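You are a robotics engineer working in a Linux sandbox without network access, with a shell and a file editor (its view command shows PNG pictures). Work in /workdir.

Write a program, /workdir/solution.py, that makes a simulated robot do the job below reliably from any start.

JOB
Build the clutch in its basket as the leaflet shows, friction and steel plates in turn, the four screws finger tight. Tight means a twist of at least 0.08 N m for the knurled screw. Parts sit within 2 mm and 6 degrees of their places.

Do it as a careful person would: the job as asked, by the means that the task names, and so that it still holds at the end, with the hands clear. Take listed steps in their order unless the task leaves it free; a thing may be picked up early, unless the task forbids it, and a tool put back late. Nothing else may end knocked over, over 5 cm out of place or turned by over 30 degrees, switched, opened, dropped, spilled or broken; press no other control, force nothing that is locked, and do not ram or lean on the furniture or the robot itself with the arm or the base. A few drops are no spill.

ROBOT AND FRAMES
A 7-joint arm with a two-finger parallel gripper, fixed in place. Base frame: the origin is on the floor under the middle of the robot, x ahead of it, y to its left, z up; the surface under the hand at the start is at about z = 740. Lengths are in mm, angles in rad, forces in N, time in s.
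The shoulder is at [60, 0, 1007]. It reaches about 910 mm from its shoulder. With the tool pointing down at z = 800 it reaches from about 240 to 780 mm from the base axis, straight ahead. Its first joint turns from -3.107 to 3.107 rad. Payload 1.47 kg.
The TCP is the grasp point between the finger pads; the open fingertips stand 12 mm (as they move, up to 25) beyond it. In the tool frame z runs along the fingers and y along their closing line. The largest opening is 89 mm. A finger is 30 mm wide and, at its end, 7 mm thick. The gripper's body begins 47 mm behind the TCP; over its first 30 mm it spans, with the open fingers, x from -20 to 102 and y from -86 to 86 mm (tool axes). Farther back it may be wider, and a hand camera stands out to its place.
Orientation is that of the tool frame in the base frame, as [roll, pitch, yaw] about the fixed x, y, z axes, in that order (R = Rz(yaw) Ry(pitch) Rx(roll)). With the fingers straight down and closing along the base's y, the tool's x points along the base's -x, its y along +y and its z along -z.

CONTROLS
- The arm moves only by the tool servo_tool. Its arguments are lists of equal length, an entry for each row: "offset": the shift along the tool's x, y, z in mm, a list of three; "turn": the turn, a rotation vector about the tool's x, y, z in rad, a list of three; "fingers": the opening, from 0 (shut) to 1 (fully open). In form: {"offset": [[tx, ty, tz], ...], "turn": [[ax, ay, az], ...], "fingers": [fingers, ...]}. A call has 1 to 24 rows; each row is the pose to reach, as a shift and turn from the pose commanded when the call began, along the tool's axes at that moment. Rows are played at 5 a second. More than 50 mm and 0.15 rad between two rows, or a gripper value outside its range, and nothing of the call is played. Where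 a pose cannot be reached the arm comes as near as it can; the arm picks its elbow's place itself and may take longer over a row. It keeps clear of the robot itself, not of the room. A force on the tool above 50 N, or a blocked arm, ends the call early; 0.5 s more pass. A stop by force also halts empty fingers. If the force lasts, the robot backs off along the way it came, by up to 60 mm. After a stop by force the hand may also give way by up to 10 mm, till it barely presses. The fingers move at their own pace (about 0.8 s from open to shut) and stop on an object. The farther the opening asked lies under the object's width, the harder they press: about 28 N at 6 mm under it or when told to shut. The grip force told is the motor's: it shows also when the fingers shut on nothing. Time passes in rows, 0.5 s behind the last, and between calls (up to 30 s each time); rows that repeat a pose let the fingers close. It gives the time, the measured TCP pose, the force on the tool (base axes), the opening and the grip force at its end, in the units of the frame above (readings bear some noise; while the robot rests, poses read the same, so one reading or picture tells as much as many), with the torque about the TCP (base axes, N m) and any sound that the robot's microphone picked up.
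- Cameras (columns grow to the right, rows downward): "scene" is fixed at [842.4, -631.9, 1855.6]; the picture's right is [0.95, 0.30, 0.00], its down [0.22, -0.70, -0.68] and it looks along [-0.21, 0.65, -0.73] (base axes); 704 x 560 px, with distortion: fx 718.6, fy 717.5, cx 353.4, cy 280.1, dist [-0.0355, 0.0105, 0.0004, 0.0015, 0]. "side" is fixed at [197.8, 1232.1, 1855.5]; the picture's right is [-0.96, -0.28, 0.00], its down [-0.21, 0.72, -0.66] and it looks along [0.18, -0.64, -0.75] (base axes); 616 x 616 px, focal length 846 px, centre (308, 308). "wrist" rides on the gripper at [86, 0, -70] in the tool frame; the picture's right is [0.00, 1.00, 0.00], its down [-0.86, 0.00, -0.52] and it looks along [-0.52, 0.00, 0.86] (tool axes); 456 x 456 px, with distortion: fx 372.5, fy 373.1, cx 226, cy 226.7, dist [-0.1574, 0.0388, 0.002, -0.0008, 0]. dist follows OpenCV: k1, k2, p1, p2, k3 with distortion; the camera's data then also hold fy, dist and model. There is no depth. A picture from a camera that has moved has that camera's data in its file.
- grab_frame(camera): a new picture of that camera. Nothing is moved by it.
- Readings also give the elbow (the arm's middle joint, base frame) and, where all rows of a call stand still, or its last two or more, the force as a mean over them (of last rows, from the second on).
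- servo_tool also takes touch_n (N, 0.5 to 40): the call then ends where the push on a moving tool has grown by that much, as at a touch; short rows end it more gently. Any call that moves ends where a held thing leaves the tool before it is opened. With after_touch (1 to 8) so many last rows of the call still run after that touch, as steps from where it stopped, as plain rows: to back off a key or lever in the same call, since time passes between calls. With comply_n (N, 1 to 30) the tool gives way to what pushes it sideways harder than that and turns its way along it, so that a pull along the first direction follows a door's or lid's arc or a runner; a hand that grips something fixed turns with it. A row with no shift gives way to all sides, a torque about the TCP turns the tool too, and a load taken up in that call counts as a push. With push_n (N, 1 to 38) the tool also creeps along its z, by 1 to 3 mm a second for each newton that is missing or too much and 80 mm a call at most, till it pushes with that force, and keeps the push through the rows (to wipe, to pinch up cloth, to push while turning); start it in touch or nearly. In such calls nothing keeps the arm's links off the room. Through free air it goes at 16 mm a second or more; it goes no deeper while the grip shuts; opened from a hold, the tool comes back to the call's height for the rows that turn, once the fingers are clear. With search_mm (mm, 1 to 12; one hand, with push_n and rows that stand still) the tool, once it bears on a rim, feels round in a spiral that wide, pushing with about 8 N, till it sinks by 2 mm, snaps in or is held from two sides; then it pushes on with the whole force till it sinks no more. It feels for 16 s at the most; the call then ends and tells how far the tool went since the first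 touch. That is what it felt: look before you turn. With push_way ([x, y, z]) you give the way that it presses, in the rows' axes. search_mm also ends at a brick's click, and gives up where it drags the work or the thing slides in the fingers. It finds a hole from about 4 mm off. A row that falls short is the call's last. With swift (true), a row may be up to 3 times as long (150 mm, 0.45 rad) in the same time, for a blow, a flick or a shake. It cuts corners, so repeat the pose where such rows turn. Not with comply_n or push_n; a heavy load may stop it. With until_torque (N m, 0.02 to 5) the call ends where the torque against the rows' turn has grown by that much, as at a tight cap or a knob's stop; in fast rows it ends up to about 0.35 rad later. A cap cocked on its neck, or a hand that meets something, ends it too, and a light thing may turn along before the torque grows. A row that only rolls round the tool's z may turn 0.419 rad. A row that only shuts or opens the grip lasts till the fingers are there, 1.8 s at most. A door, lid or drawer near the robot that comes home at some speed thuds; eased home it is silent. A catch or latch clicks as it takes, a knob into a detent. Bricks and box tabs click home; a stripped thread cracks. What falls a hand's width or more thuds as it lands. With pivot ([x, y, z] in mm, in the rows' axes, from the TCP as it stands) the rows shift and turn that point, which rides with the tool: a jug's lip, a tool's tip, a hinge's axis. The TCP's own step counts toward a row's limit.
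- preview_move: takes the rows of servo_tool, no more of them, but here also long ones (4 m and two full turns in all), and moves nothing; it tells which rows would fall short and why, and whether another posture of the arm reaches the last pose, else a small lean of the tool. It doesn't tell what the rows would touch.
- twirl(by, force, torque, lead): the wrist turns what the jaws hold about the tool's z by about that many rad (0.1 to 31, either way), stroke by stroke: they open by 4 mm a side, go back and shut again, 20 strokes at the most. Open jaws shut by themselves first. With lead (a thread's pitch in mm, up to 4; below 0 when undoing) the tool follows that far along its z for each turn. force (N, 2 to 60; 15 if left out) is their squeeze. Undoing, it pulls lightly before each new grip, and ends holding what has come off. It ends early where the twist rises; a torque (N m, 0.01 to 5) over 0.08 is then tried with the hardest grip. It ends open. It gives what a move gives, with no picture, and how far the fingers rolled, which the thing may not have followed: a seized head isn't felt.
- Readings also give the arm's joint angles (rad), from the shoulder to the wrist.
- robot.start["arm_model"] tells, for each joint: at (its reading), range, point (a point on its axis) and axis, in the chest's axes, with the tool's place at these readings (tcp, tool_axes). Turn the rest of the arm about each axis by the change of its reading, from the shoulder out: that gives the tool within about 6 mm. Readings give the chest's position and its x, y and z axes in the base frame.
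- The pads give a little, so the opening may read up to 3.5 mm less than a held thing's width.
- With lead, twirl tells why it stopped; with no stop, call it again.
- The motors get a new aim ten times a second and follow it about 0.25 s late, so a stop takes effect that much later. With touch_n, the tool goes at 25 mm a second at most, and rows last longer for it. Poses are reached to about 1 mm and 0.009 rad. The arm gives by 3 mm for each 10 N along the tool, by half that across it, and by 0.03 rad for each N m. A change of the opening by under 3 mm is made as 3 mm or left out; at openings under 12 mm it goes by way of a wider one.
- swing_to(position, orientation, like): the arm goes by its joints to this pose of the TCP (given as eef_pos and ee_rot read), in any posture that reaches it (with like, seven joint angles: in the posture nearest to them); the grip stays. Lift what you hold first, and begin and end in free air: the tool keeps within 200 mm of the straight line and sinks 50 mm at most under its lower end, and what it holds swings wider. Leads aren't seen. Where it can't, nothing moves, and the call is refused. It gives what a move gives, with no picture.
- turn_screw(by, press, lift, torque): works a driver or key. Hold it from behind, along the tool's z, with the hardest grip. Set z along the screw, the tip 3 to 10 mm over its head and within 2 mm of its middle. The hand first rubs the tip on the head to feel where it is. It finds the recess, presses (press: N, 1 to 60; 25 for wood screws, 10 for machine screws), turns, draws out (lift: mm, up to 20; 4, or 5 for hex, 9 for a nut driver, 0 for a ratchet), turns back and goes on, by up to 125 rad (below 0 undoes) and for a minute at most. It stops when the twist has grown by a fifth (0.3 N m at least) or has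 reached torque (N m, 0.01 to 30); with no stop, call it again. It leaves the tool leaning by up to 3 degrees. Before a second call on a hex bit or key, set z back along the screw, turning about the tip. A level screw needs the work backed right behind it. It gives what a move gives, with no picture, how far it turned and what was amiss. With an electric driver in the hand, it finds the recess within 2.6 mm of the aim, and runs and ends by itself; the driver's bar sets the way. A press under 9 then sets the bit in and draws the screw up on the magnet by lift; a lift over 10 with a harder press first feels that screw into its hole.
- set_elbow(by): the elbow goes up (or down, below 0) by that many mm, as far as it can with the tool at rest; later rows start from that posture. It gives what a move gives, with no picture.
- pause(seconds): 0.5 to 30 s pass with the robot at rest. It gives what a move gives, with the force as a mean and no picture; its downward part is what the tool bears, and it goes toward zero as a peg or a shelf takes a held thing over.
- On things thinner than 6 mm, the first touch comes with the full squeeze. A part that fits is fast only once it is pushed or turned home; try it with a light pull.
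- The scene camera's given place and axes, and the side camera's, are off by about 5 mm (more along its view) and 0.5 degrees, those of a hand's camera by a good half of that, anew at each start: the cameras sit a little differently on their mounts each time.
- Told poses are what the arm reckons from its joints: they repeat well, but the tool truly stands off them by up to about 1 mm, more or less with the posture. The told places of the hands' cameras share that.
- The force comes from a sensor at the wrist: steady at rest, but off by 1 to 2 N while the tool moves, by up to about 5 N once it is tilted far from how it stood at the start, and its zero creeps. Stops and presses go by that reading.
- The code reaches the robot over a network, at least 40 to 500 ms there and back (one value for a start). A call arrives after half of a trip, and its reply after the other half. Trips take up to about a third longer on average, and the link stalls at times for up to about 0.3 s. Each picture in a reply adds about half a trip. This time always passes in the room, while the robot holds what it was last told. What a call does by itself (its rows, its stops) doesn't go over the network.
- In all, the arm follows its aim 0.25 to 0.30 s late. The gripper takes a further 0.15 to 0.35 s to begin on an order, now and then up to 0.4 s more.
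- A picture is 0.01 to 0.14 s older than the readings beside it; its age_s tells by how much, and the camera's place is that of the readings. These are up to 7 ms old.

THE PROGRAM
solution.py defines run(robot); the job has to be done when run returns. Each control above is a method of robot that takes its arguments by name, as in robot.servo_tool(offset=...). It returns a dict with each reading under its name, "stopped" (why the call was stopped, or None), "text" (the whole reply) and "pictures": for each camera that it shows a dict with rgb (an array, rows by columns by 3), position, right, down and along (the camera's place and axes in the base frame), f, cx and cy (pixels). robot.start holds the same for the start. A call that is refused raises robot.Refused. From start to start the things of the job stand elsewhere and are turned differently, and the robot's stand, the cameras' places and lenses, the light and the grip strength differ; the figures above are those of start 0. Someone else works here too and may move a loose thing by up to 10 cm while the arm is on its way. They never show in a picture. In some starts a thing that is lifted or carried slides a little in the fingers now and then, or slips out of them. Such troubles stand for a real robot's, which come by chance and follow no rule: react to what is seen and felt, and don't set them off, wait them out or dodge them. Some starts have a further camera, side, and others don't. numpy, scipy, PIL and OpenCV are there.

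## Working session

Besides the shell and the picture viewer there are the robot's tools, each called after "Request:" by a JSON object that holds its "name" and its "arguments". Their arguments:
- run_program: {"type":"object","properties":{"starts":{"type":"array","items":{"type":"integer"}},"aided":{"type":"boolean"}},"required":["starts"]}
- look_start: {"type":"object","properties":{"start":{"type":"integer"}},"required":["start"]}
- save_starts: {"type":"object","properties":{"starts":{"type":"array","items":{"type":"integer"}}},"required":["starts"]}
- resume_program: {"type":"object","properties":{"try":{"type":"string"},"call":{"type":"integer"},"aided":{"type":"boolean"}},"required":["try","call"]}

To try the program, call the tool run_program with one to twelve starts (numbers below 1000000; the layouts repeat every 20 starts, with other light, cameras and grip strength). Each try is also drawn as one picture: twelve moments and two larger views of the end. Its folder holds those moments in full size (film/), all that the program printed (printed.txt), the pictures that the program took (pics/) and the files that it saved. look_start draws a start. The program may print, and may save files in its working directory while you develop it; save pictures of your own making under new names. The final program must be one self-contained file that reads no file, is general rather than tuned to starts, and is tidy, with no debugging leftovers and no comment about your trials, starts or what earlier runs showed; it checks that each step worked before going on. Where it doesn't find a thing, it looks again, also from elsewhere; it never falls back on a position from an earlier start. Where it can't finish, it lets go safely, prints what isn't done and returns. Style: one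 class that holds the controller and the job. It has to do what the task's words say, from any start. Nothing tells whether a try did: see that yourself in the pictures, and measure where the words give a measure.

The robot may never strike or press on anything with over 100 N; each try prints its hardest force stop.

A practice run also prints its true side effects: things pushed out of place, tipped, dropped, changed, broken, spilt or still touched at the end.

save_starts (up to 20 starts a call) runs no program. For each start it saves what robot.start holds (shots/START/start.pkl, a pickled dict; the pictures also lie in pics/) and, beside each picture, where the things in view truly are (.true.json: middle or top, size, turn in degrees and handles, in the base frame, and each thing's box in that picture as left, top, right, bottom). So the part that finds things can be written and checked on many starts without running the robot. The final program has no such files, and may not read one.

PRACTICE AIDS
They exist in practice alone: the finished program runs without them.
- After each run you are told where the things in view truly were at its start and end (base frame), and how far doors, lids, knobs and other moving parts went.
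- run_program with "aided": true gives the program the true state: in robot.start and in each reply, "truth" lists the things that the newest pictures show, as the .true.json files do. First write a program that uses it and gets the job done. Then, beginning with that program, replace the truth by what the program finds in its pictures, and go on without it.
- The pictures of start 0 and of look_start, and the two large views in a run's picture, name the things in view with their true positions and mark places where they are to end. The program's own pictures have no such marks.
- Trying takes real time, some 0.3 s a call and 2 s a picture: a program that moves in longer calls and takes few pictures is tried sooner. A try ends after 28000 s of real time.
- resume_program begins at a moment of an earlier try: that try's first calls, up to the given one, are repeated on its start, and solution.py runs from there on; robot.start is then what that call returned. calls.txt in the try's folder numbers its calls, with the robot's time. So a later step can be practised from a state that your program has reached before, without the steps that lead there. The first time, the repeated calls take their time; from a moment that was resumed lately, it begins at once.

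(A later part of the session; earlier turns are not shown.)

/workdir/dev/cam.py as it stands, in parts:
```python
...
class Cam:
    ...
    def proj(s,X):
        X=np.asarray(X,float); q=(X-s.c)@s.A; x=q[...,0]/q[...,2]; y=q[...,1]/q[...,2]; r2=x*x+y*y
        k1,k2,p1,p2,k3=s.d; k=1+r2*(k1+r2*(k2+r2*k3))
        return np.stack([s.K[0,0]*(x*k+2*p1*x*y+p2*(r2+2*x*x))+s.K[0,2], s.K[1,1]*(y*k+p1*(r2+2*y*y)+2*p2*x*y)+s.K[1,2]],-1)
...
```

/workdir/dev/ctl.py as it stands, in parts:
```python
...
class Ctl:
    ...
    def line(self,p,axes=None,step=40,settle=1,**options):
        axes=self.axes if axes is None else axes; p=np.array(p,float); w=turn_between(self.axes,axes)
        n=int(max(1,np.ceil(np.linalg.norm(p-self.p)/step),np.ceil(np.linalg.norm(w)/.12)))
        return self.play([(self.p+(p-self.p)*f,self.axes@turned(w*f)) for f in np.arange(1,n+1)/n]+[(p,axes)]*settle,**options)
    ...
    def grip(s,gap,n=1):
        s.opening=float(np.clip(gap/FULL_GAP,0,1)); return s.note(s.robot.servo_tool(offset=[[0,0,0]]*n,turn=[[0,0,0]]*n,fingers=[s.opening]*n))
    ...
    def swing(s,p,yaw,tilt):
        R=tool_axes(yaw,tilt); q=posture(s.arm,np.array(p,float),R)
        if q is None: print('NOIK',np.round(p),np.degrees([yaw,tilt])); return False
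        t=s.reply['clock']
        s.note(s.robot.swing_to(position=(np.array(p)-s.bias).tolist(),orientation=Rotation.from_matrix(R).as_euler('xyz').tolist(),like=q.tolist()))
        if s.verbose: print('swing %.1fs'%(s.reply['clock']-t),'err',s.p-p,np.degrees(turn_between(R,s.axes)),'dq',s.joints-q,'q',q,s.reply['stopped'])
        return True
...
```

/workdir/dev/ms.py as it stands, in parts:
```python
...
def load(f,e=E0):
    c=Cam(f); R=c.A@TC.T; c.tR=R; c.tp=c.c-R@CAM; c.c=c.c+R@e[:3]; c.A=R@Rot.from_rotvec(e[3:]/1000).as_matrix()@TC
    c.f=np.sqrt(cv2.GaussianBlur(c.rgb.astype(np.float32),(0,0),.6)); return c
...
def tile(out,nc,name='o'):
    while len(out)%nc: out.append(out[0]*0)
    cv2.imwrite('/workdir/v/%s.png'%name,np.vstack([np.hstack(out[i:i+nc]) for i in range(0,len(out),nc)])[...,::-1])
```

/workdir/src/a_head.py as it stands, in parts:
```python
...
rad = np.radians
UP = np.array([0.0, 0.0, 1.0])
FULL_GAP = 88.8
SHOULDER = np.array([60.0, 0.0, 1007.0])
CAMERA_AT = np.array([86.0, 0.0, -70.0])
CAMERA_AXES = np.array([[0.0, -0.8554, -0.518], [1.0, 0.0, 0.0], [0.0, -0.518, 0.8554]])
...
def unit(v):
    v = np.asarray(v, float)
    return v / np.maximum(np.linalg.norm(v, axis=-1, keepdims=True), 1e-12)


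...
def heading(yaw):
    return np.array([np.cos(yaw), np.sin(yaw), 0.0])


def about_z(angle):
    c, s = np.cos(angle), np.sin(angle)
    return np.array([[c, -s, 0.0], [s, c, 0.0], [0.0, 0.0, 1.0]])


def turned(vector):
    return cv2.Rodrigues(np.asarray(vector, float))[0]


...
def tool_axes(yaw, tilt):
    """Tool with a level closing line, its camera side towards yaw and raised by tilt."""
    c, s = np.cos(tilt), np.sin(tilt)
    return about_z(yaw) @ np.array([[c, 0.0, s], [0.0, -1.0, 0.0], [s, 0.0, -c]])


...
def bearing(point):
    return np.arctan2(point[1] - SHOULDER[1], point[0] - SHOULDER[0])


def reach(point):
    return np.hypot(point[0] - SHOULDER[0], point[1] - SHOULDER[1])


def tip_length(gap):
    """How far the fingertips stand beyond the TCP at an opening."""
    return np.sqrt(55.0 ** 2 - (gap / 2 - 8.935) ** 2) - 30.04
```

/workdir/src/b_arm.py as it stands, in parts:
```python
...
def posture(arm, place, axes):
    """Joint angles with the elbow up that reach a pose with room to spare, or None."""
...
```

Request:
{"name": "resume_program", "arguments": {"try": "017_start0", "call": 354, "aided": true}}

```text
start 0: the program ran to its end; ended at 561 s after 31 calls; force stops 0; side effects: none; picture: runs/019_start0/film.png
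truly, at the start (base frame, mm): thrust washer middle [503.0, 457.0, 758.0], turned -45.0 degrees; clutch hub middle [473.0, 243.0, 761.0], turned -142.0 degrees; friction plate middle [184.0, 523.0, 757.0], turned -25.0 degrees; steel plate middle [694.0, 108.0, 757.0], turned -46.0 degrees; friction plate middle [283.0, 416.0, 757.0], turned -21.0 degrees; steel plate middle [795.0, 2.0, 757.0], turned -39.0 degrees; friction plate middle [299.0, 629.0, 757.0], turned -17.0 degrees; steel plate middle [908.0, 110.0, 757.0], turned -32.0 degrees; friction plate middle [397.0, 521.0, 757.0], turned -13.0 degrees; push pin middle [726.0, 386.0, 763.0], turned -107.0 degrees; thrust bearing middle [719.0, 317.0, 769.0], turned -45.0 degrees; pressure plate middle [807.0, 216.0, 761.0], turned -41.0 degrees; clutch spring middle [449.0, 345.0, 755.0], turned 54.0 degrees; clutch spring middle [562.0, 434.0, 765.0], turned 96.0 degrees; clutch spring middle [520.0, 292.0, 751.0], turned 139.0 degrees; clutch spring middle [360.0, 268.0, 755.0], turned 86.0 degrees
truly, at the end (base frame, mm): clutch hub middle [587.0, 361.0, 809.0], turned -136.0 degrees; friction plate middle [587.0, 361.0, 803.0], turned -90.0 degrees; friction plate middle [587.0, 361.0, 798.0], turned -90.0 degrees; friction plate middle [587.0, 361.0, 808.0], turned -90.0 degrees; friction plate middle [587.0, 361.0, 794.0], turned -45.0 degrees; push pin middle [587.0, 361.0, 812.0], turned -95.0 degrees; pressure plate middle [587.0, 361.0, 812.0], turned -45.0 degrees; clutch spring middle [614.0, 361.0, 814.0], turned 22.0 degrees; clutch spring middle [562.0, 434.0, 765.0], turned 96.0 degrees; clutch spring middle [524.0, 296.0, 749.0], turned 139.0 degrees; clutch spring middle [360.0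, 268.0, 755.0], turned 86.0 degrees; knurled screw middle [614.0, 360.0, 829.0], turned 108.0 degrees; knurled screw middle [542.0, 81.0, 751.0], turned 71.0 degrees; knurled screw middle [510.0, 380.0, 758.0], turned -163.0 degrees; knurled screw middle [707.0, 443.0, 751.0], turned -109.0 degrees; screw rack middle [630.0, 228.0, 755.0], turned -45.0 degrees
down [24.8 -0.3] 857.4 [0.0, 0.06, 0.0] [0.2, 0.0, 0.2] 24.8  None [([586.0, 361.0, 809.0], -134.0), ([613.0, 361.0, 829.0], 114.0)]
twirl [-1.4 -0.2] 857.9 [-0.02, 0.05, 0.0] [0.2, 0.2, 0.2] 24.4 the twist at the wrist rose to the torque asked for None [([587.0, 361.0, 809.0], -134.0), ([614.0, 361.0, 829.0], 110.0)]
07.0]
chest axes: [[1.0, 0.0, 0.0], [0.0, 1.0, 0.0], [0.0, 0.0, 1.0]]
stops so far: 1, the hardest at 50 N
fingers rolled: 0.175
strokes: 2
stopped: the twist at the wrist rose to the torque asked for
T0.12 [21.2 -0.2] 856.9 [0.01, 0.03, -0.09] [-0.3, 1.2, 0.1] 16.1 stopped in row 3: the torque grew by the amount asked; the commanded pose is now the measured one None [([587.0, 361.0, 809.0], -134.0), ([614.0, 361.0, 829.0], 110.0)]
T0.16 [-2.4 -0.2] 857.9 [0.0, 0.03, -0.07] [0.3, 0.3, 0.3] 16.1 stopped in row 6: the torque grew by the amount asked; the commanded pose is now the measured one None [([587.0, 361.0, 809.0], -135.0), ([614.0, 361.0, 829.0], 110.0)]
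T0.20 [-26.7   0.2] 857.7 [-0.05, 0.04, 0.15] [0.1, -2.2, 3.2] 15.6  None [([587.0, 361.0, 809.0], -136.0), ([614.0, 360.0, 829.0], 108.0)]
T0.25 [-26.3   0.4] 857.7 [-0.03, 0.05, 0.14] [0.2, -2.8, 2.9] 15.6  None [([587.0, 361.0, 809.0], -136.0), ([614.0, 360.0, 829.0], 108.0)]
end [-26.8   0.1] 856.6 [0.03, 0.03, -0.01] [0.2, -0.2, 0.3] 24.8  None [([587.0, 361.0, 809.0], -136.0), ([614.0, 360.0, 829.0], 108.0)]
154.7766890525818
```

```bash
cd /workdir; python3 - <<'E'
import sys,pickle,glob,os; sys.path.insert(0,'dev')
from ms import *
for f in sorted(glob.glob('runs/014_start0/*.pkl'),key=os.path.getmtime)[:0]+['runs/014_start0/%s.pkl'%n for n in 's0 s1 s2 s4 a0'.split()]+sorted(glob.glob('runs/012_start0/part*.pkl')):
    P=pickle.load(open(f,'rb')); print(f[-12:],[(t['name'][:9],t.get('box')) for t in P['truth'] if 'screw' in t['name']])
print(set(t['name'] for f in glob.glob('runs/01[2-9]_start*/*.pkl') for t in (pickle.load(open(f,'rb')).get('truth') or [])))
print([t for t in pickle.load(open('runs/015_start0/a1.pkl','rb'))['truth'] if 'rack' in t['name']])
B=np.array([586.8,361.75,0]); d=unit([1,1,0]); l=unit([-1,1,0])
cs=[load('runs/012_start0/grid%d.pkl'%k) for k in range(10)]
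def mosaic(z):
    out=np.zeros((520,1040,3),np.uint8); best=np.full(out.shape[:2],1e9)
    a=np.arange(1040)-520+.5; b=np.arange(520)-220+.5
    X=B+[0,0,z]-a[None,:,None]*l-b[:,None,None]*d
    for c in cs:
        uv=c.proj(X).astype(np.float32); r=np.linalg.norm(X[...,:2]-c.c[:2],axis=2); r[(uv<0).any(2)|(uv>455).any(2)|((uv[...,1]>290)&(abs(uv[...,0]-226)>125))]=2e9
        m=r<best; best[m]=r[m]; out[m]=cv2.remap(c.rgb,uv[...,0],uv[...,1],cv2.INTER_CUBIC)[m]
    return out
im=cv2.resize(mosaic(748),None,fx=1.5,fy=1.5,interpolation=cv2.INTER_CUBIC)
for x in range(-500,501,50):
    for y in range(-200,300,50): cv2.circle(im,(int((x+520)*1.5),int((y+220)*1.5)),1,(0,0,255),-1)
cv2.imwrite('v/o.png',im[...,::-1])
E
```

```text
tart0/s0.pkl [('knurled s', None), ('knurled s', None), ('knurled s', None), ('knurled s', None)]
tart0/s1.pkl [('knurled s', None), ('knurled s', None), ('knurled s', None), ('knurled s', None)]
tart0/s2.pkl [('knurled s', None), ('knurled s', None), ('knurled s', None), ('knurled s', None)]
tart0/s4.pkl [('knurled s', None), ('knurled s', None), ('knurled s', None), ('knurled s', None)]
tart0/a0.pkl [('knurled s', None), ('knurled s', None), ('knurled s', None), ('knurled s', None)]
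/part1_0.pkl []
/part1_1.pkl []
/part2_0.pkl []
/part2_1.pkl []
/part3_0.pkl []
/part3_1.pkl []
/part4_0.pkl []
/part4_1.pkl []
/part5_0.pkl []
/part5_1.pkl []
{'clutch spring', 'spring rack', 'clutch hub', 'friction plate', 'knurled screw', 'screw rack', 'thrust washer', 'pressure plate', 'steel plate', 'thrust bearing', 'push pin'}
[{'name': 'spring rack', 'centre': [436.0, 390.0, 748.0], 'size': [48.0, 300.0, 17.0], 'yaw': -45.0, 'tilt': 0, 'foot_top_z': [740.0, 757.0]}]
```

View /workdir/v/o.png

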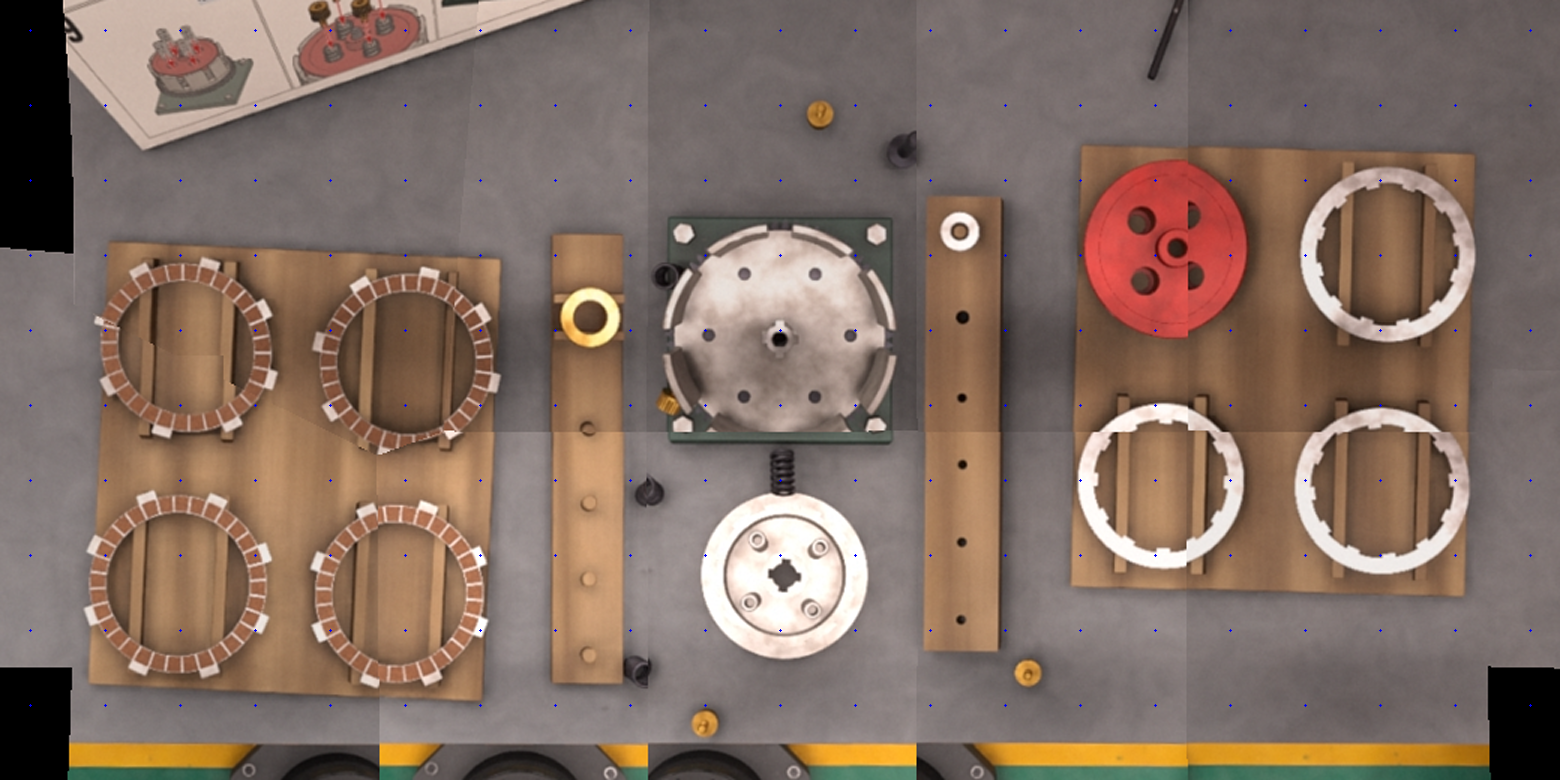

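```bash
cd /workdir; cat > dev/e2.py <<'E'
def run(robot):
    b=Ctl(robot); T={}; t0=time.time(); pics={}
    def add(o):
        for t in o.get('truth') or []:
            for k in list(T):
                if k[0]==t['name'] and np.linalg.norm(np.array(k[1])-t['centre'])<6: del T[k]
            T[(t['name'],tuple(t['centre']))]=t
    def pic(name):
        o=robot.grab_frame(camera='wrist'); add(o); pics[name]=dict(o['pictures']['wrist'],gap=b.gap,told=b.told); return pics[name]
    add(robot.start)
    def above(name,X,z,yaw,tilt=rad(31.2)):
        if b.swing(np.array([X[0],X[1],z])-tool_axes(yaw,tilt)@CAMERA_AT,yaw,tilt): return pic(name)
    P=robot.start['pictures']['scene']; c=np.array(P['position']); a=np.array(P['along']); h=c+a*(740-c[2])/a[2]
    above('over',h+40*heading(bearing(h)),1290,bearing(h))
    g=lambda n:[np.array(k[1]) for k in T if k[0]==n]
    w=g('thrust washer')[0]; A=rad(90 if w[0]<200 else 45); d=heading(A); l=heading(A+np.pi/2); B=w-8*d-127*l
    def hover(name,X,rel,up=125,tilt=0):
        for t in (tilt,tilt+.25,tilt+.5,tilt+.75):
            for r in (rel,rel*.6,rel*.3):
                yaw=bearing(X)+rad(r); p=X-tool_axes(yaw,t)[:,2]*up; p[2]=max(p[2],872)
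                if posture(b.arm,p,tool_axes(yaw,t)) is not None: b.swing(p,yaw,t); return pic(name)
    Bc=np.array([B[0],B[1],790])
    for i,(rel,up,t) in enumerate([(0,120,.6),(-100,100,0),(0,130,0),(100,100,0)]): hover('cal%d'%i,Bc,rel,up,t)
    k=0; cand=[]
    for dep,lats in ((-150,(360,180,0,-180,-360)),(50,(-360,-180,0,180,360))):
        for la in lats:
            X=B+dep*d+la*l; P=above('grid%d'%k,X,1100,A); k+=1
            if P is None: continue
            im=P['rgb'].astype(float)+5; m=((im[...,0]-im[...,2])/(im[...,0]+im[...,2])>.5)&(im[...,1]/im[...,0]>.58)
            n,_,st,ce=cv2.connectedComponentsWithStats(m.astype(np.uint8))
            for s,u in zip(st[1:],ce[1:]):
                if 90<s[4]<400 and max(s[2:4])<24:
                    r=np.array(P['along'])+(u[0]-P['cx'])/P['f']*np.array(P['right'])+(u[1]-P['cy'])/P['f']*np.array(P['down']); X=np.array(P['position'])+r*(752-P['position'][2])/r[2]
                    if np.linalg.norm(X-B)>130 and np.linalg.norm(X-w)>40 and reach(X)<680 and (X-B)@d<100: cand.append((np.linalg.norm(u-226),X))
    b.grip(40)
    for _,X in sorted(cand,key=lambda c:c[0])[:3]:
        hover('probe',X,0); p=b.p.copy(); b.line(p-45*UP); pic('probe'); b.line(p)
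        if g('knurled screw'): break
    done=[]; sg=1
    small=('clutch spring','knurled screw','push pin')
    while True:
        todo=[k for k in T if k[0] in small and not any(np.linalg.norm(np.array(k[1])-x)<8 for _,x in done)]
        if not todo: break
        k=min(todo,key=lambda k:np.linalg.norm(np.array(k[1])-b.p)); X=np.array(k[1]); done.append((k[0],X))
        for j,(rel,t) in enumerate([(-110*sg,0),(0,0),(110*sg,0)]): hover('part%d_%d'%(len(done)-1,j),X,rel,125,t)
        sg=-sg
    b.grip(70); big=[]
    for k in sorted([k for k in T if k[0] not in small and 'rack' not in k[0]],key=lambda k:bearing(k[1])):
        X=np.array(k[1]); big.append((k[0],X)); hover('big%d_0'%(len(big)-1),X,0,135,0)
        if 'plate' not in k[0] or 'press' in k[0]: hover('big%d_1'%(len(big)-1),X,70,135,0)
    pickle.dump(dict(T=list(T.values()),B=B,A=A,small=done,big=big,pics=pics,start={k:v for k,v in robot.start.items() if k!='pictures'}),open('all.pkl','wb'))
    print(len(done),[sum(k[0]==n for k in T) for n in('clutch spring','knurled screw')],b.reply['clock'],time.time()-t0)
E
cat src/a_head.py src/b_arm.py dev/ctl.py dev/e2.py > solution.py
```

```text
(no output)
```

Request:
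{"name": "run_program", "arguments": {"starts": [20,21,22,23], "aided": true}}

```text
start 20: the program ran to its end; ended at 136 s after 90 calls; force stops 0; side effects: none; picture: runs/020_start20/film.png
truly, at the start (base frame, mm): thrust washer middle [503.0, 457.0, 758.0], turned -45.0 degrees; clutch hub middle [473.0, 243.0, 761.0], turned -142.0 degrees; friction plate middle [184.0, 523.0, 757.0], turned -25.0 degrees; steel plate middle [694.0, 108.0, 757.0], turned -46.0 degrees; friction plate middle [283.0, 416.0, 757.0], turned -21.0 degrees; steel plate middle [795.0, 2.0, 757.0], turned -39.0 degrees; friction plate middle [299.0, 629.0, 757.0], turned -17.0 degrees; steel plate middle [908.0, 110.0, 757.0], turned -32.0 degrees; friction plate middle [397.0, 521.0, 757.0], turned -13.0 degrees; push pin middle [726.0, 386.0, 763.0], turned -107.0 degrees; thrust bearing middle [719.0, 317.0, 769.0], turned -45.0 degrees; pressure plate middle [807.0, 216.0, 761.0], turned -41.0 degrees; clutch spring middle [449.0, 345.0, 755.0], turned 54.0 degrees; clutch spring middle [562.0, 434.0, 765.0], turned 96.0 degrees; clutch spring middle [520.0, 292.0, 751.0], turned 139.0 degrees; clutch spring middle [360.0, 268.0, 755.0], turned 86.0 degrees
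truly, at the end (base frame, mm): thrust washer middle [503.0, 457.0, 758.0], turned -45.0 degrees; clutch hub middle [473.0, 243.0, 761.0], turned -142.0 degrees; friction plate middle [184.0, 523.0, 757.0], turned -25.0 degrees; steel plate middle [694.0, 108.0, 757.0], turned -46.0 degrees; friction plate middle [283.0, 416.0, 757.0], turned -21.0 degrees; steel plate middle [795.0, 2.0, 757.0], turned -39.0 degrees; friction plate middle [299.0, 629.0, 757.0], turned -17.0 degrees; steel plate middle [908.0, 110.0, 757.0], turned -32.0 degrees; friction plate middle [397.0, 521.0, 757.0], turned -13.0 degrees; push pin middle [726.0, 386.0, 763.0], turned -107.0 degrees; thrust bearing middle [719.0, 317.0, 769.0], turned -45.0 degrees; pressure plate middle [807.0, 216.0, 761.0], turned -41.0 degrees; clutch spring middle [449.0, 345.0, 755.0], turned 54.0 degrees; clutch spring middle [562.0, 434.0, 765.0], turned 96.0 degrees; clutch spring middle [520.0, 292.0, 751.0], turned 139.0 degrees; clutch spring middle [360.0, 268.0, 755.0], turned 86.0 degrees
NOIK [851. 116. 996.] [45.  31.2]
5 [4, 0] 134.9 93.87047052383423

start 21: the program ran to its end; ended at 134 s after 107 calls; force stops 0; side effects: none; picture: runs/020_start21/film.png
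truly, at the start (base frame, mm): thrust washer middle [467.0, 351.0, 758.0], turned -45.0 degrees; clutch hub middle [428.0, 120.0, 761.0], turned -54.0 degrees; friction plate middle [147.0, 394.0, 757.0], turned -22.0 degrees; steel plate middle [604.0, -19.0, 757.0], turned -45.0 degrees; friction plate middle [250.0, 290.0, 757.0], turned -18.0 degrees; steel plate middle [707.0, -121.0, 757.0], turned -38.0 degrees; friction plate middle [257.0, 504.0, 757.0], turned -14.0 degrees; steel plate middle [817.0, -10.0, 757.0], turned -31.0 degrees; friction plate middle [361.0, 401.0, 757.0], turned -10.0 degrees; push pin middle [554.0, -113.0, 763.0], turned -59.0 degrees; thrust bearing middle [662.0, 188.0, 769.0], turned -46.0 degrees; pressure plate middle [713.0, 92.0, 761.0], turned -40.0 degrees; clutch spring middle [412.0, 243.0, 755.0], turned 151.0 degrees; clutch spring middle [345.0, 168.0, 749.0], turned 39.0 degrees; clutch spring middle [564.0, 175.0, 765.0], turned -99.0 degrees; clutch spring middle [650.0, 366.0, 755.0], turned 142.0 degrees
truly, at the end (base frame, mm): thrust washer middle [467.0, 351.0, 758.0], turned -45.0 degrees; clutch hub middle [428.0, 120.0, 761.0], turned -54.0 degrees; friction plate middle [147.0, 394.0, 757.0], turned -22.0 degrees; steel plate middle [604.0, -19.0, 757.0], turned -45.0 degrees; friction plate middle [250.0, 290.0, 757.0], turned -18.0 degrees; steel plate middle [707.0, -121.0, 757.0], turned -38.0 degrees; friction plate middle [257.0, 504.0, 757.0], turned -14.0 degrees; steel plate middle [817.0, -10.0, 757.0], turned -31.0 degrees; friction plate middle [361.0, 401.0, 757.0], turned -10.0 degrees; push pin middle [554.0, -113.0, 763.0], turned -59.0 degrees; thrust bearing middle [662.0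, 188.0, 769.0], turned -46.0 degrees; pressure plate middle [713.0, 92.0, 761.0], turned -40.0 degrees; clutch spring middle [412.0, 243.0, 755.0], turned 151.0 degrees; clutch spring middle [345.0, 168.0, 749.0], turned 39.0 degrees; clutch spring middle [564.0, 175.0, 765.0], turned -99.0 degrees; clutch spring middle [650.0, 366.0, 755.0], turned 142.0 degrees
5 [4, 0] 133.9 97.19050574302673

start 22: the program ran to its end; ended at 126 s after 107 calls; force stops 0; side effects: none; picture: runs/020_start22/film.png
truly, at the start (base frame, mm): thrust washer middle [397.0, 422.0, 758.0], turned -45.0 degrees; clutch hub middle [366.0, 215.0, 761.0], turned -33.0 degrees; friction plate middle [73.0, 480.0, 757.0], turned -19.0 degrees; steel plate middle [533.0, 6.0, 757.0], turned -46.0 degrees; friction plate middle [182.0, 383.0, 757.0], turned -15.0 degrees; steel plate middle [635.0, -99.0, 757.0], turned -39.0 degrees; friction plate middle [176.0, 597.0, 757.0], turned -11.0 degrees; steel plate middle [746.0, 10.0, 757.0], turned -32.0 degrees; friction plate middle [285.0, 500.0, 757.0], turned -7.0 degrees; push pin middle [629.0, 322.0, 763.0], turned -41.0 degrees; thrust bearing middle [611.0, 248.0, 769.0], turned -41.0 degrees; pressure plate middle [644.0, 115.0, 761.0], turned -41.0 degrees; clutch spring middle [216.0, 211.0, 755.0], turned -159.0 degrees; clutch spring middle [332.0, 279.0, 748.0], turned 41.0 degrees; clutch spring middle [554.0, 349.0, 765.0], turned -117.0 degrees; clutch spring middle [281.0, 280.0, 763.0], turned -74.0 degrees
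truly, at the end (base frame, mm): thrust washer middle [397.0, 422.0, 758.0], turned -45.0 degrees; clutch hub middle [366.0, 215.0, 761.0], turned -33.0 degrees; friction plate middle [73.0, 480.0, 757.0], turned -19.0 degrees; steel plate middle [533.0, 6.0, 757.0], turned -46.0 degrees; friction plate middle [182.0, 383.0, 757.0], turned -15.0 degrees; steel plate middle [635.0, -99.0, 757.0], turned -39.0 degrees; friction plate middle [176.0, 597.0, 757.0], turned -11.0 degrees; steel plate middle [746.0, 10.0, 757.0], turned -32.0 degrees; friction plate middle [285.0, 500.0, 757.0], turned -7.0 degrees; push pin middle [629.0, 322.0, 763.0], turned -41.0 degrees; thrust bearing middle [611.0, 248.0, 769.0], turned -41.0 degrees; pressure plate middle [644.0, 115.0, 761.0], turned -41.0 degrees; clutch spring middle [216.0, 211.0, 755.0], turned -159.0 degrees; clutch spring middle [332.0, 279.0, 748.0], turned 41.0 degrees; clutch spring middle [554.0, 349.0, 765.0], turned -117.0 degrees; clutch spring middle [281.0, 280.0, 763.0], turned -74.0 degrees
5 [4, 0] 125.5 94.10711646080017

start 23: the program ran to its end; ended at 128 s after 90 calls; force stops 0; side effects: none; picture: runs/020_start23/film.png
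truly, at the start (base frame, mm): thrust washer middle [503.0, 458.0, 758.0], turned -45.0 degrees; clutch hub middle [463.0, 222.0, 761.0], turned -171.0 degrees; friction plate middle [196.0, 507.0, 757.0], turned -22.0 degrees; steel plate middle [666.0, 32.0, 757.0], turned -40.0 degrees; friction plate middle [301.0, 406.0, 757.0], turned -18.0 degrees; steel plate middle [777.0, -63.0, 757.0], turned -33.0 degrees; friction plate middle [305.0, 619.0, 757.0], turned -14.0 degrees; steel plate middle [878.0, 56.0, 757.0], turned -26.0 degrees; friction plate middle [410.0, 518.0, 757.0], turned -10.0 degrees; push pin middle [726.0, 415.0, 763.0], turned 92.0 degrees; thrust bearing middle [794.0, 373.0, 769.0], turned -46.0 degrees; pressure plate middle [767.0, 151.0, 761.0], turned -35.0 degrees; clutch spring middle [468.0, 328.0, 749.0], turned -87.0 degrees; clutch spring middle [664.0, 429.0, 755.0], turned -159.0 degrees; clutch spring middle [390.0, 312.0, 763.0], turned -12.0 degrees; clutch spring middle [512.0, 415.0, 753.0], turned -150.0 degrees
truly, at the end (base frame, mm): thrust washer middle [503.0, 458.0, 758.0], turned -45.0 degrees; clutch hub middle [463.0, 222.0, 761.0], turned -171.0 degrees; friction plate middle [196.0, 507.0, 757.0], turned -22.0 degrees; steel plate middle [666.0, 32.0, 757.0], turned -40.0 degrees; friction plate middle [301.0, 406.0, 757.0], turned -18.0 degrees; steel plate middle [777.0, -63.0, 757.0], turned -33.0 degrees; friction plate middle [305.0, 619.0, 757.0], turned -14.0 degrees; steel plate middle [878.0, 56.0, 757.0], turned -26.0 degrees; friction plate middle [410.0, 518.0, 757.0], turned -10.0 degrees; push pin middle [726.0, 415.0, 763.0], turned 92.0 degrees; thrust bearing middle [794.0, 373.0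, 769.0], turned -46.0 degrees; pressure plate middle [767.0, 151.0, 761.0], turned -35.0 degrees; clutch spring middle [468.0, 328.0, 749.0], turned -87.0 degrees; clutch spring middle [664.0, 429.0, 755.0], turned -159.0 degrees; clutch spring middle [390.0, 312.0, 763.0], turned -12.0 degrees; clutch spring middle [512.0, 415.0, 753.0], turned -150.0 degrees
NOIK [851. 117. 996.] [45.  31.2]
5 [4, 0] 127.8 91.35692811012268
```

```bash
df -h /workdir | tail -1; du -sh /workdir/runs
```

```text
/dev/vda        252G  2.1G   80G   3% /
521M	/workdir/runs
```

```bash
cd /workdir; cat > src/c_view.py <<'E'

def hand_boxes(gap):
    """The gripper as boxes (x, y and z ranges) in the tool frame, the finger plates first."""
    g, tip = gap / 2, tip_length(gap)
    half = [(-15, 15, g, g + 7, tip - 42, tip),
            (-8, 8, g + 7, g + 12.5, tip - 42, tip - 13),
            (-13, 13, g, g + 19, tip - 55, tip - 37),
            (-13, 13, 0, g + 34, tip - 72, tip - 49),
            (-20, 20, 0, g + 42, -90, -50),
            (-38, 38, 0, 52, -150, -95),
            (20, 108, 0, 16, -104, -62),
            (-58, -20, 0, 24, -124, -83)]
    return np.array([box for x0, x1, y0, y1, z0, z1 in half
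                     for box in ((x0, x1, y0, y1, z0, z1), (x0, x1, -y1, -y0, z0, z1))], float)


# ---------------------------------------------------------------- pictures

def make_view(picture, gap, mount):
    """A wrist picture without its distortion, with the told pose of the tool that took it."""
    focal, middle = picture["f"], (SIDE - 1) / 2
    lens = np.array([[focal, 0, picture["cx"]], [0, picture.get("fy", focal), picture["cy"]], [0, 0, 1]])
    pinhole = np.array([[focal, 0, middle], [0, focal, middle], [0, 0, 1]])
    u, v = cv2.initUndistortRectifyMap(lens, np.array(picture.get("dist", [0.0] * 5), float), None,
                                       pinhole, (SIDE, SIDE), cv2.CV_32FC1)
    raw = np.asarray(picture["rgb"], np.float32)
    rgb = cv2.remap(raw, u, v, cv2.INTER_CUBIC, borderMode=cv2.BORDER_REPLICATE).clip(0, 255)
    left, _, right = np.linalg.svd(np.column_stack([picture["right"], picture["down"], picture["along"]]))
    tool = left @ right @ CAMERA_AXES.T
    view = Thing(rgb=rgb, tone=np.sqrt(blur(rgb, 0.6) + 10), pinhole=pinhole, tool=tool, gap=gap,
                 place=np.array(picture["position"], float) - tool @ CAMERA_AT)
    set_mount(view, mount)
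    hand = np.zeros((SIDE, SIDE), np.uint8)
    for box in hand_boxes(gap)[:8]:
        corners = np.stack(np.meshgrid(box[:2], box[2:4], box[4:]), -1).reshape(-1, 3)
        outline = cv2.convexHull(project(view, view.place + corners @ tool.T).round().astype(np.int32))
        cv2.fillConvexPoly(hand, outline, 1)
    inside = (u > 1) & (v > 1) & (u < raw.shape[1] - 2) & (v < raw.shape[0] - 2)
    view.seen = (inside & (grow(hand, 2) == 0)).astype(np.float32)
    return view


def set_mount(view, mount):
    """Places the camera by its measured shift (mm) and turn (mrad) on the gripper."""
    view.eye = view.place + view.tool @ (CAMERA_AT + mount[:3])
    view.axes = view.tool @ turned(mount[3:] / 1000) @ CAMERA_AXES


def blur(image, sigma):
    return cv2.GaussianBlur(image, (0, 0), sigma)


def disc(radius):
    span = np.arange(-int(radius), int(radius) + 1)
    return (np.hypot(span[:, None], span) <= radius + 0.01).astype(np.uint8)


def grow(image, radius):
    return cv2.dilate(image, disc(radius))


def shrink(image, radius):
    return cv2.erode(image, disc(radius))


def ramp(value, low, high):
    return np.clip((value - low) / (high - low), 0, 1)


def project(view, points):
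    local = (np.asarray(points, float) - view.eye) @ view.axes
    return local[..., :2] / np.maximum(local[..., 2:], 5.0) * view.pinhole[0, 0] + view.pinhole[:2, 2]


def rays(view, pixels):
    flat = (np.asarray(pixels, float) - view.pinhole[:2, 2]) / view.pinhole[0, 0]
    return unit(flat @ view.axes[:, :2].T + view.axes[:, 2])


def sample(image, pixels):
    flat = np.asarray(pixels, np.float32).reshape(-1, 2)
    padded = np.resize(flat, (-(-len(flat) // 256), 256, 2))
    values = cv2.remap(image, padded, None, cv2.INTER_LINEAR).reshape(-1, *image.shape[2:])
    return values[:len(flat)].reshape(np.shape(pixels)[:-1] + image.shape[2:])


def make_chart(centre, half, step):
    """A square grid in the base's x (columns) and y (rows)."""
    count = 2 * int(half / step) + 1
    return Thing(corner=np.array(centre[:2], float) - (count - 1) / 2 * step, step=step, size=(count, count))


def chart_points(chart):
    return chart.corner + chart.step * np.stack(np.meshgrid(*map(np.arange, chart.size)), -1)


def chart_cells(chart, points):
    return (np.asarray(points)[..., :2] - chart.corner) / chart.step


def flatten(view, image, chart, z):
    """The picture as it would be if all it shows lay at height z."""
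    corner = np.r_[chart.corner, z] - view.eye
    warp = view.pinhole @ view.axes.T @ np.array([[chart.step, 0, 0], [0, chart.step, 0], corner]).T
    return cv2.warpPerspective(image, warp, chart.size, flags=cv2.INTER_LINEAR | cv2.WARP_INVERSE_MAP)


def mosaic(views, name, chart, z):
    """Mean over the views of one of their maps, laid on the level z; 0 where nothing is seen."""
    total = sum(flatten(v, getattr(v, name) * v.seen, chart, z) for v in views)
    return total / np.maximum(sum(flatten(v, v.seen, chart, z) for v in views), 0.5)

E
sed -i 's/^FULL_GAP = 88.8/FULL_GAP = 88.8\nSIDE = 500/' src/a_head.py
cat > dev/lab.py <<'E'
import glob,pickle,time,sys,os
exec(''.join(open(f).read() for f in sorted(glob.glob('/workdir/src/*.py'))))
np.set_printoptions(precision=2,suppress=True,linewidth=170)
E0=np.array([0.4,1.95,1.21,-0.53,0.06,8.98])
def tile(out,nc,name='o',sc=1):
    out=[np.clip(o if o.ndim==3 else np.dstack([o*255]*3),0,255).astype(np.uint8) for o in out]
    h=max(o.shape[0] for o in out); w=max(o.shape[1] for o in out); out=[np.pad(o,((0,h-o.shape[0]),(0,w-o.shape[1]),(0,0))) for o in out]
    while len(out)%nc: out.append(out[0]*0)
    im=np.vstack([np.hstack(out[i:i+nc]) for i in range(0,len(out),nc)])[...,::-1]
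    cv2.imwrite('/workdir/v/%s.png'%name,im if sc==1 else cv2.resize(im,None,fx=sc,fy=sc,interpolation=cv2.INTER_AREA if sc<1 else cv2.INTER_CUBIC))
def pk(f): return pickle.load(open(f,'rb'))
def crop(v,X,mm=60,px=180,im=None,pts=None,cols=None):
    im=v.rgb if im is None else im; u=project(v,X); s=px/(mm*v.pinhole[0,0]/((X-v.eye)@v.axes[:,2]))
    M=np.array([[s,0,px/2-s*u[0]],[0,s,px/2-s*u[1]]]); o=cv2.warpAffine(im.astype(np.float32),M,(px,px),flags=cv2.INTER_CUBIC)
    o=np.clip(o if o.ndim==3 else np.dstack([o*255]*3),0,255).astype(np.uint8).copy()
    if pts is not None:
        for q in project(v,pts)@M[:,:2].T+M[:,2]: cv2.circle(o,(int(q[0]*8),int(q[1]*8)),5,(0,255,0),-1,cv2.LINE_AA,3)
    return o
def label(o,t): cv2.putText(o,t,(2,11),0,.4,(255,255,255),1,cv2.LINE_AA); return o
E
python3 - <<'E'
exec(open('/workdir/dev/lab.py').read())
out=[]
for f in ['014_start0/s0','014_start0/a2','011_start0/top_45_85']:
    P=pk('/workdir/runs/%s.pkl'%f); v=make_view(P,P['gap'],E0); o=v.rgb**.6*9; o[(grow(v.seen,1)-v.seen)>0]=(0,255,0); out.append(o)
for s in (21,22,23):
    D=pk(f'/workdir/runs/020_start{s}/all.pkl'); P=D['pics']['over']; out.append(make_view(P,P['gap'],E0*0).rgb)
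tile(out,3)
E
```

```text
(no output)
```

View /workdir/v/o.png

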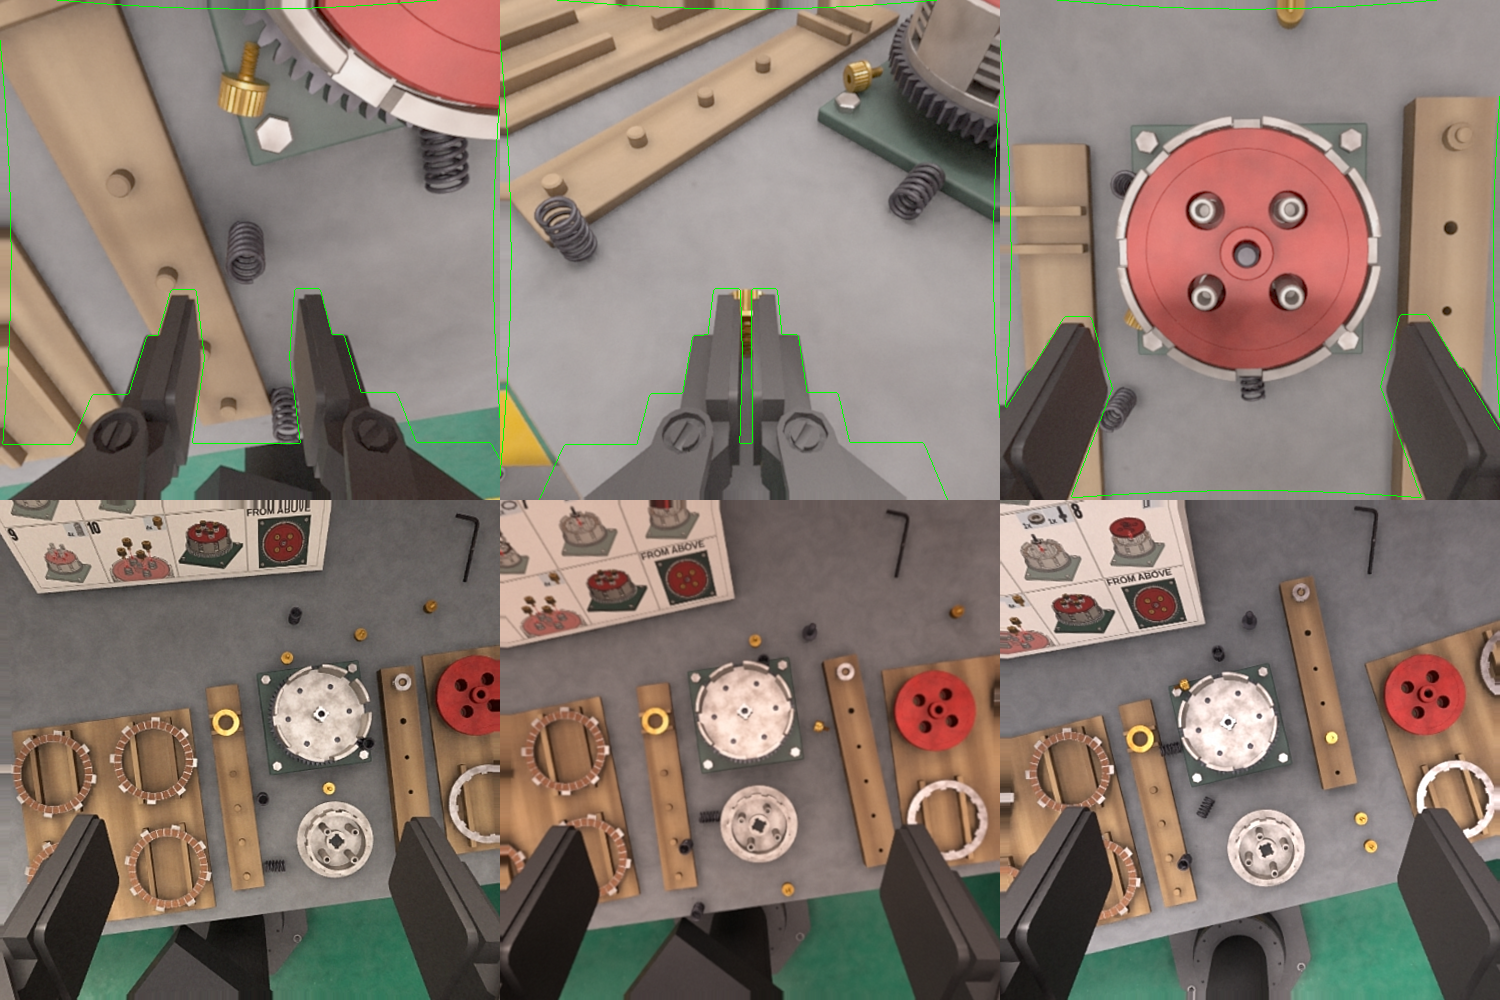

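```bash
cd /workdir; cat > src/d_edges.py <<'E'

# ---------------------------------------------------------------- outlines
# An outline is an array of edge points with their directions: x, y, z, dx, dy, dz.

def arc(radius, z, count=48, middle=0.0, span=2 * np.pi):
    a = middle + ((np.arange(count) + 0.5) / count - 0.5) * span
    return np.column_stack([radius * np.cos(a), radius * np.sin(a), z + 0 * a, -np.sin(a), np.cos(a), 0 * a])


def segment(start, end, count):
    start, end = np.array(start, float), np.array(end, float)
    share = (np.arange(count)[:, None] + 0.5) / count
    return np.hstack([start + share * (end - start), np.tile(unit(end - start), (count, 1))])


def rectangle(half_x, half_y, z, spacing):
    corners = [(half_x, half_y, z), (-half_x, half_y, z), (-half_x, -half_y, z), (half_x, -half_y, z)]
    return np.vstack([segment(a, b, int(np.ceil(np.linalg.norm(np.subtract(a, b)) / spacing)))
                      for a, b in zip(corners, corners[1:] + corners[:1])])


def moved(outline, shift=(0, 0, 0), yaw=0.0):
    turn = about_z(yaw).T
    return np.hstack([outline[:, :3] @ turn + shift, outline[:, 3:] @ turn])


def around(outline, count, first=0.0):
    return np.vstack([moved(outline, yaw=first + 2 * np.pi * k / count) for k in range(count)])


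def toothed(root, tip, width, z, count):
    """A rim of radius root with teeth that reach to radius tip, the first along x."""
    pitch = 2 * np.pi / count
    flanks = [segment((np.sqrt(root ** 2 - y * y), y, z), (np.sqrt(tip ** 2 - y * y), y, z), 2)
              for y in (width / 2, -width / 2)]
    between = arc(root, z, 4, pitch / 2, pitch - (width + 2) / root)
    return around(np.vstack([arc(tip, z, 3, 0, (width - 1) / tip), between] + flanks), count)


def edge_field(tone):
    """Doubled edge directions, of length near 1 on clear edges and near 0 on plain faces."""
    gx, gy = cv2.Sobel(tone, -1, 1, 0, scale=0.125), cv2.Sobel(tone, -1, 0, 1, scale=0.125)
    field = np.dstack([(gx * gx - gy * gy).sum(2), (2 * gx * gy).sum(2)])
    return field / (np.linalg.norm(field, axis=2, keepdims=True) + 0.06)


def in_picture(view, outline):
    """Pixels and image normals of an outline."""
    pixels = project(view, outline[..., :3])
    along = unit(project(view, outline[..., :3] + 0.1 * outline[..., 3:]) - pixels)
    return pixels, along[..., ::-1] * [1, -1]


def agreement(view, outline, shift=0.0):
    """For each point, how well the picture has an edge of the right direction there (-1 to 1)."""
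    pixels, normal = in_picture(view, outline)
    doubled = np.stack([normal[..., 0] ** 2 - normal[..., 1] ** 2, 2 * normal[..., 0] * normal[..., 1]], -1)
    return (sample(view.field, pixels + shift) * doubled).sum(-1)


def match(views, outline):
    """Mean agreement of the outline's visible points."""
    seen = sum(sample(v.seen, project(v, outline[..., :3])).sum(-1) for v in views)
    return sum(agreement(v, outline).sum(-1) for v in views) / np.maximum(seen, 0.6 * outline.shape[-2])


def best_shift(view, outline, pixels):
    span = np.arange(-pixels, pixels + 1)
    shifts = np.stack(np.meshgrid(span, span), -1).reshape(-1, 1, 2)
    return shifts[agreement(view, outline, shifts).sum(1).argmax(), 0]


def edge_hits(view, outline, within, shift=0.0):
    """The strongest edge across each outline point: its pixel, normal and weight."""
    pixels, normal = in_picture(view, outline)
    pixels, steps = pixels + shift, np.arange(-within - 1, within + 1.01, 0.5)
    line = pixels[:, None] + steps[:, None] * normal[:, None]
    profile = sum(sample(view.tone, line + side * normal[:, None, ::-1] * [1, -1]) for side in (-1, 0, 1)) / 3
    slope, steps = np.linalg.norm(profile[:, 2:] - profile[:, :-2], axis=2), steps[1:-1]
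    peaks = (slope[:, 1:-1] > slope[:, :-2]) & (slope[:, 1:-1] >= slope[:, 2:])
    merit = peaks * slope[:, 1:-1] * np.exp(-0.5 * (steps[1:-1] / within) ** 2)
    best, rows = merit.argmax(1) + 1, np.arange(len(pixels))
    before, top, after = (slope[rows, best + k] for k in (-1, 0, 1))
    offset = steps[best] + 0.25 * (before - after) / np.minimum(before - 2 * top + after, -1e-6)
    good = (merit.max(1) > 0.25) & (sample(view.seen, pixels) > 0.99)
    return pixels + (good * offset)[:, None] * normal, normal, np.sqrt(good * np.minimum(top, 1.5))


def edge_misses(views, outline, hits):
    return np.concatenate([((project(v, outline[:, :3]) - pixels) * normal).sum(1) * weight
                           for v, (pixels, normal, weight) in zip(views, hits)])


def fit_outline(views, outline, pose, firm_z=0.3, stages=(4, 2.5, 1.5)):
    """Refines x, y, z and yaw of an outline; firm_z ties its height to the one given."""
    first = np.array(pose, float)
    pose, tie = first.copy(), np.array([0.02, 0.02, firm_z, 0.5])
    for within in stages:
        hits = [edge_hits(v, moved(outline, pose[:3], pose[3]), within) for v in views]
        pose = least_squares(lambda p: np.r_[edge_misses(views, moved(outline, p[:3], p[3]), hits),
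                                             (p - first) * tie],
                             pose, loss="soft_l1", f_scale=0.25, x_scale=[1, 1, 1, 0.02], max_nfev=8).x
    return pose


def best_yaw(views, outline, place, period, step=rad(1.5)):
    yaws = np.arange(0, period, step)
    return yaws[match(views, np.array([moved(outline, place, yaw) for yaw in yaws])).argmax()]


def ring_map(views, chart, z, radii):
    """At each cell, how well circles of these radii about it, at height z, show in the pictures."""
    field, count = 0.0, 0.0
    for view in views:
        seen = shrink(flatten(view, view.seen, chart, z), 1)
        field = field + edge_field(flatten(view, view.tone, chart, z)) * seen[..., None]
        count = count + seen
    field = field / np.maximum(count, 0.7)[..., None]
    span = np.arange(-int(max(radii) / chart.step) - 2, int(max(radii) / chart.step) + 3)
    distance, angle = np.hypot(span, span[:, None]), np.arctan2(span[:, None], span)
    weight = sum(ramp(abs(distance - r / chart.step), 1, 0) for r in radii)
    kernels = (weight * np.cos(2 * angle) / weight.sum(), weight * np.sin(2 * angle) / weight.sum())
    return sum(cv2.filter2D(field[..., k].copy(), -1, kernels[k], borderType=cv2.BORDER_CONSTANT)
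               for k in (0, 1))


def band_mean(image, chart, inner, outer):
    """Mean of a map over the ring between two radii about each cell."""
    span = np.arange(-int(outer / chart.step), int(outer / chart.step) + 1) * chart.step
    distance = np.hypot(span, span[:, None])
    kernel = ((distance >= inner) & (distance <= outer)).astype(np.float32)
    return cv2.filter2D(image, -1, kernel / kernel.sum(), borderType=cv2.BORDER_CONSTANT)


def peaks_of(score, chart, least, apart, most):
    """Places and values of the highest peaks of a map."""
    score, found = score.copy(), []
    while len(found) < most and score.max() > least:
        row, column = np.unravel_index(score.argmax(), score.shape)
        found.append((chart.corner + chart.step * np.array([column, row]), float(score[row, column])))
        cv2.circle(score, (int(column), int(row)), int(apart / chart.step), -1.0, -1)
    return found

E
python3 - <<'E'
import re
s=open('/workdir/src/c_view.py').read()
s=s.replace("""    view.seen = (inside & (grow(hand, 2) == 0)).astype(np.float32)
""","""    view.seen = (inside & (grow(hand, 2) == 0)).astype(np.float32)
    view.field = edge_field(view.tone) * view.seen[..., None]
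""")
open('/workdir/src/c_view.py','w').write(s)
E
cat >> dev/lab.py <<'E'
def pfit(views,mod,x,ks=(3,2,2,1.5,1.5),quiet=False):
    names=list(x); v=np.array([x[k] for k in names],float); v0=v.copy()
    for k in ks:
        hits=[edge_hits(c,mod(Thing(**dict(zip(names,v)))),k) for c in views]
        res=lambda v:np.r_[edge_misses(views,mod(Thing(**dict(zip(names,v)))),hits),(v-v0)*.03]
        v=least_squares(res,v,loss='cauchy',f_scale=.4,max_nfev=8).x
    x=dict(zip(names,v)); r=res(v)
    if not quiet: print({k:round(float(a),2) for k,a in x.items()},'med',np.median(np.abs(r[r!=0])).round(2))
    return Thing(**x)
def old(f): P=pk('/workdir/runs/'+f+'.pkl'); return make_view(P,P['gap'],E0)
E
python3 - <<'E'
exec(open('/workdir/dev/lab.py').read())
vs=[old('006_start0/cal%d'%i) for i in range(7)]+[old('004_start0/basket_%s'%n) for n in('45_45','45_60','45_90','-45_45','-45_60','-45_90')]
C=np.array([586.8,361.75,0]); Y=rad(44.65)
def wall(x):
    sp=rad(45)-(x.w+2)/60
    side=[segment((x.ri,s*x.w/2,x.z),(x.ro,s*x.w/2,x.z),2) for s in(1,-1)]
    return moved(around(np.vstack([arc(x.ri,x.z,6,rad(22.5),sp),arc(x.ro,x.z,6,rad(22.5),sp)]+side),8),C,Y)
a=pfit(vs,wall,dict(ri=58,ro=62.5,z=816.5,w=13.4),ks=(5,3,2,2,1.5))
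fl=lambda x:moved(np.vstack([around(moved(arc(x.r,x.zf,16),(x.R,0,0)),6,rad(30)),arc(x.h,x.zs,16)]),[x.x,x.y,0],rad(x.a))
b=pfit(vs,fl,dict(r=3.5,R=42,zf=784.7,zs=804.5,h=4.1,x=586.8,y=361.75,a=44.65))
bs=lambda x:moved(np.vstack([rectangle(x.h,x.h,x.z,8),around(moved(arc(x.r,x.zb,12),(x.b,x.b,0)),4)]),C,Y)
vs2=vs+[old('014_start0/'+n) for n in('s0','a2','s2')]
c=pfit(vs2,bs,dict(h=75,z=749.5,r=6,b=64,zb=754),ks=(5,3,2,2,1.5))
E=np.vstack([wall(a),fl(b),bs(c),moved(arc(72,762,120),C)])
tile([crop(v,C+790*UP,200,500,pts=E[:,:3]) for v in (vs[0],vs[7],vs[9],vs[10])]+[crop(v,np.array([510,380,760.]),90,500,pts=E[:,:3]) for v in vs2[-3:-1]],3)
E
```

```text
Traceback (most recent call last):
  File "<stdin>", line 2, in <module>
  File "<string>", line 29, in old
KeyError: 'gap'
```

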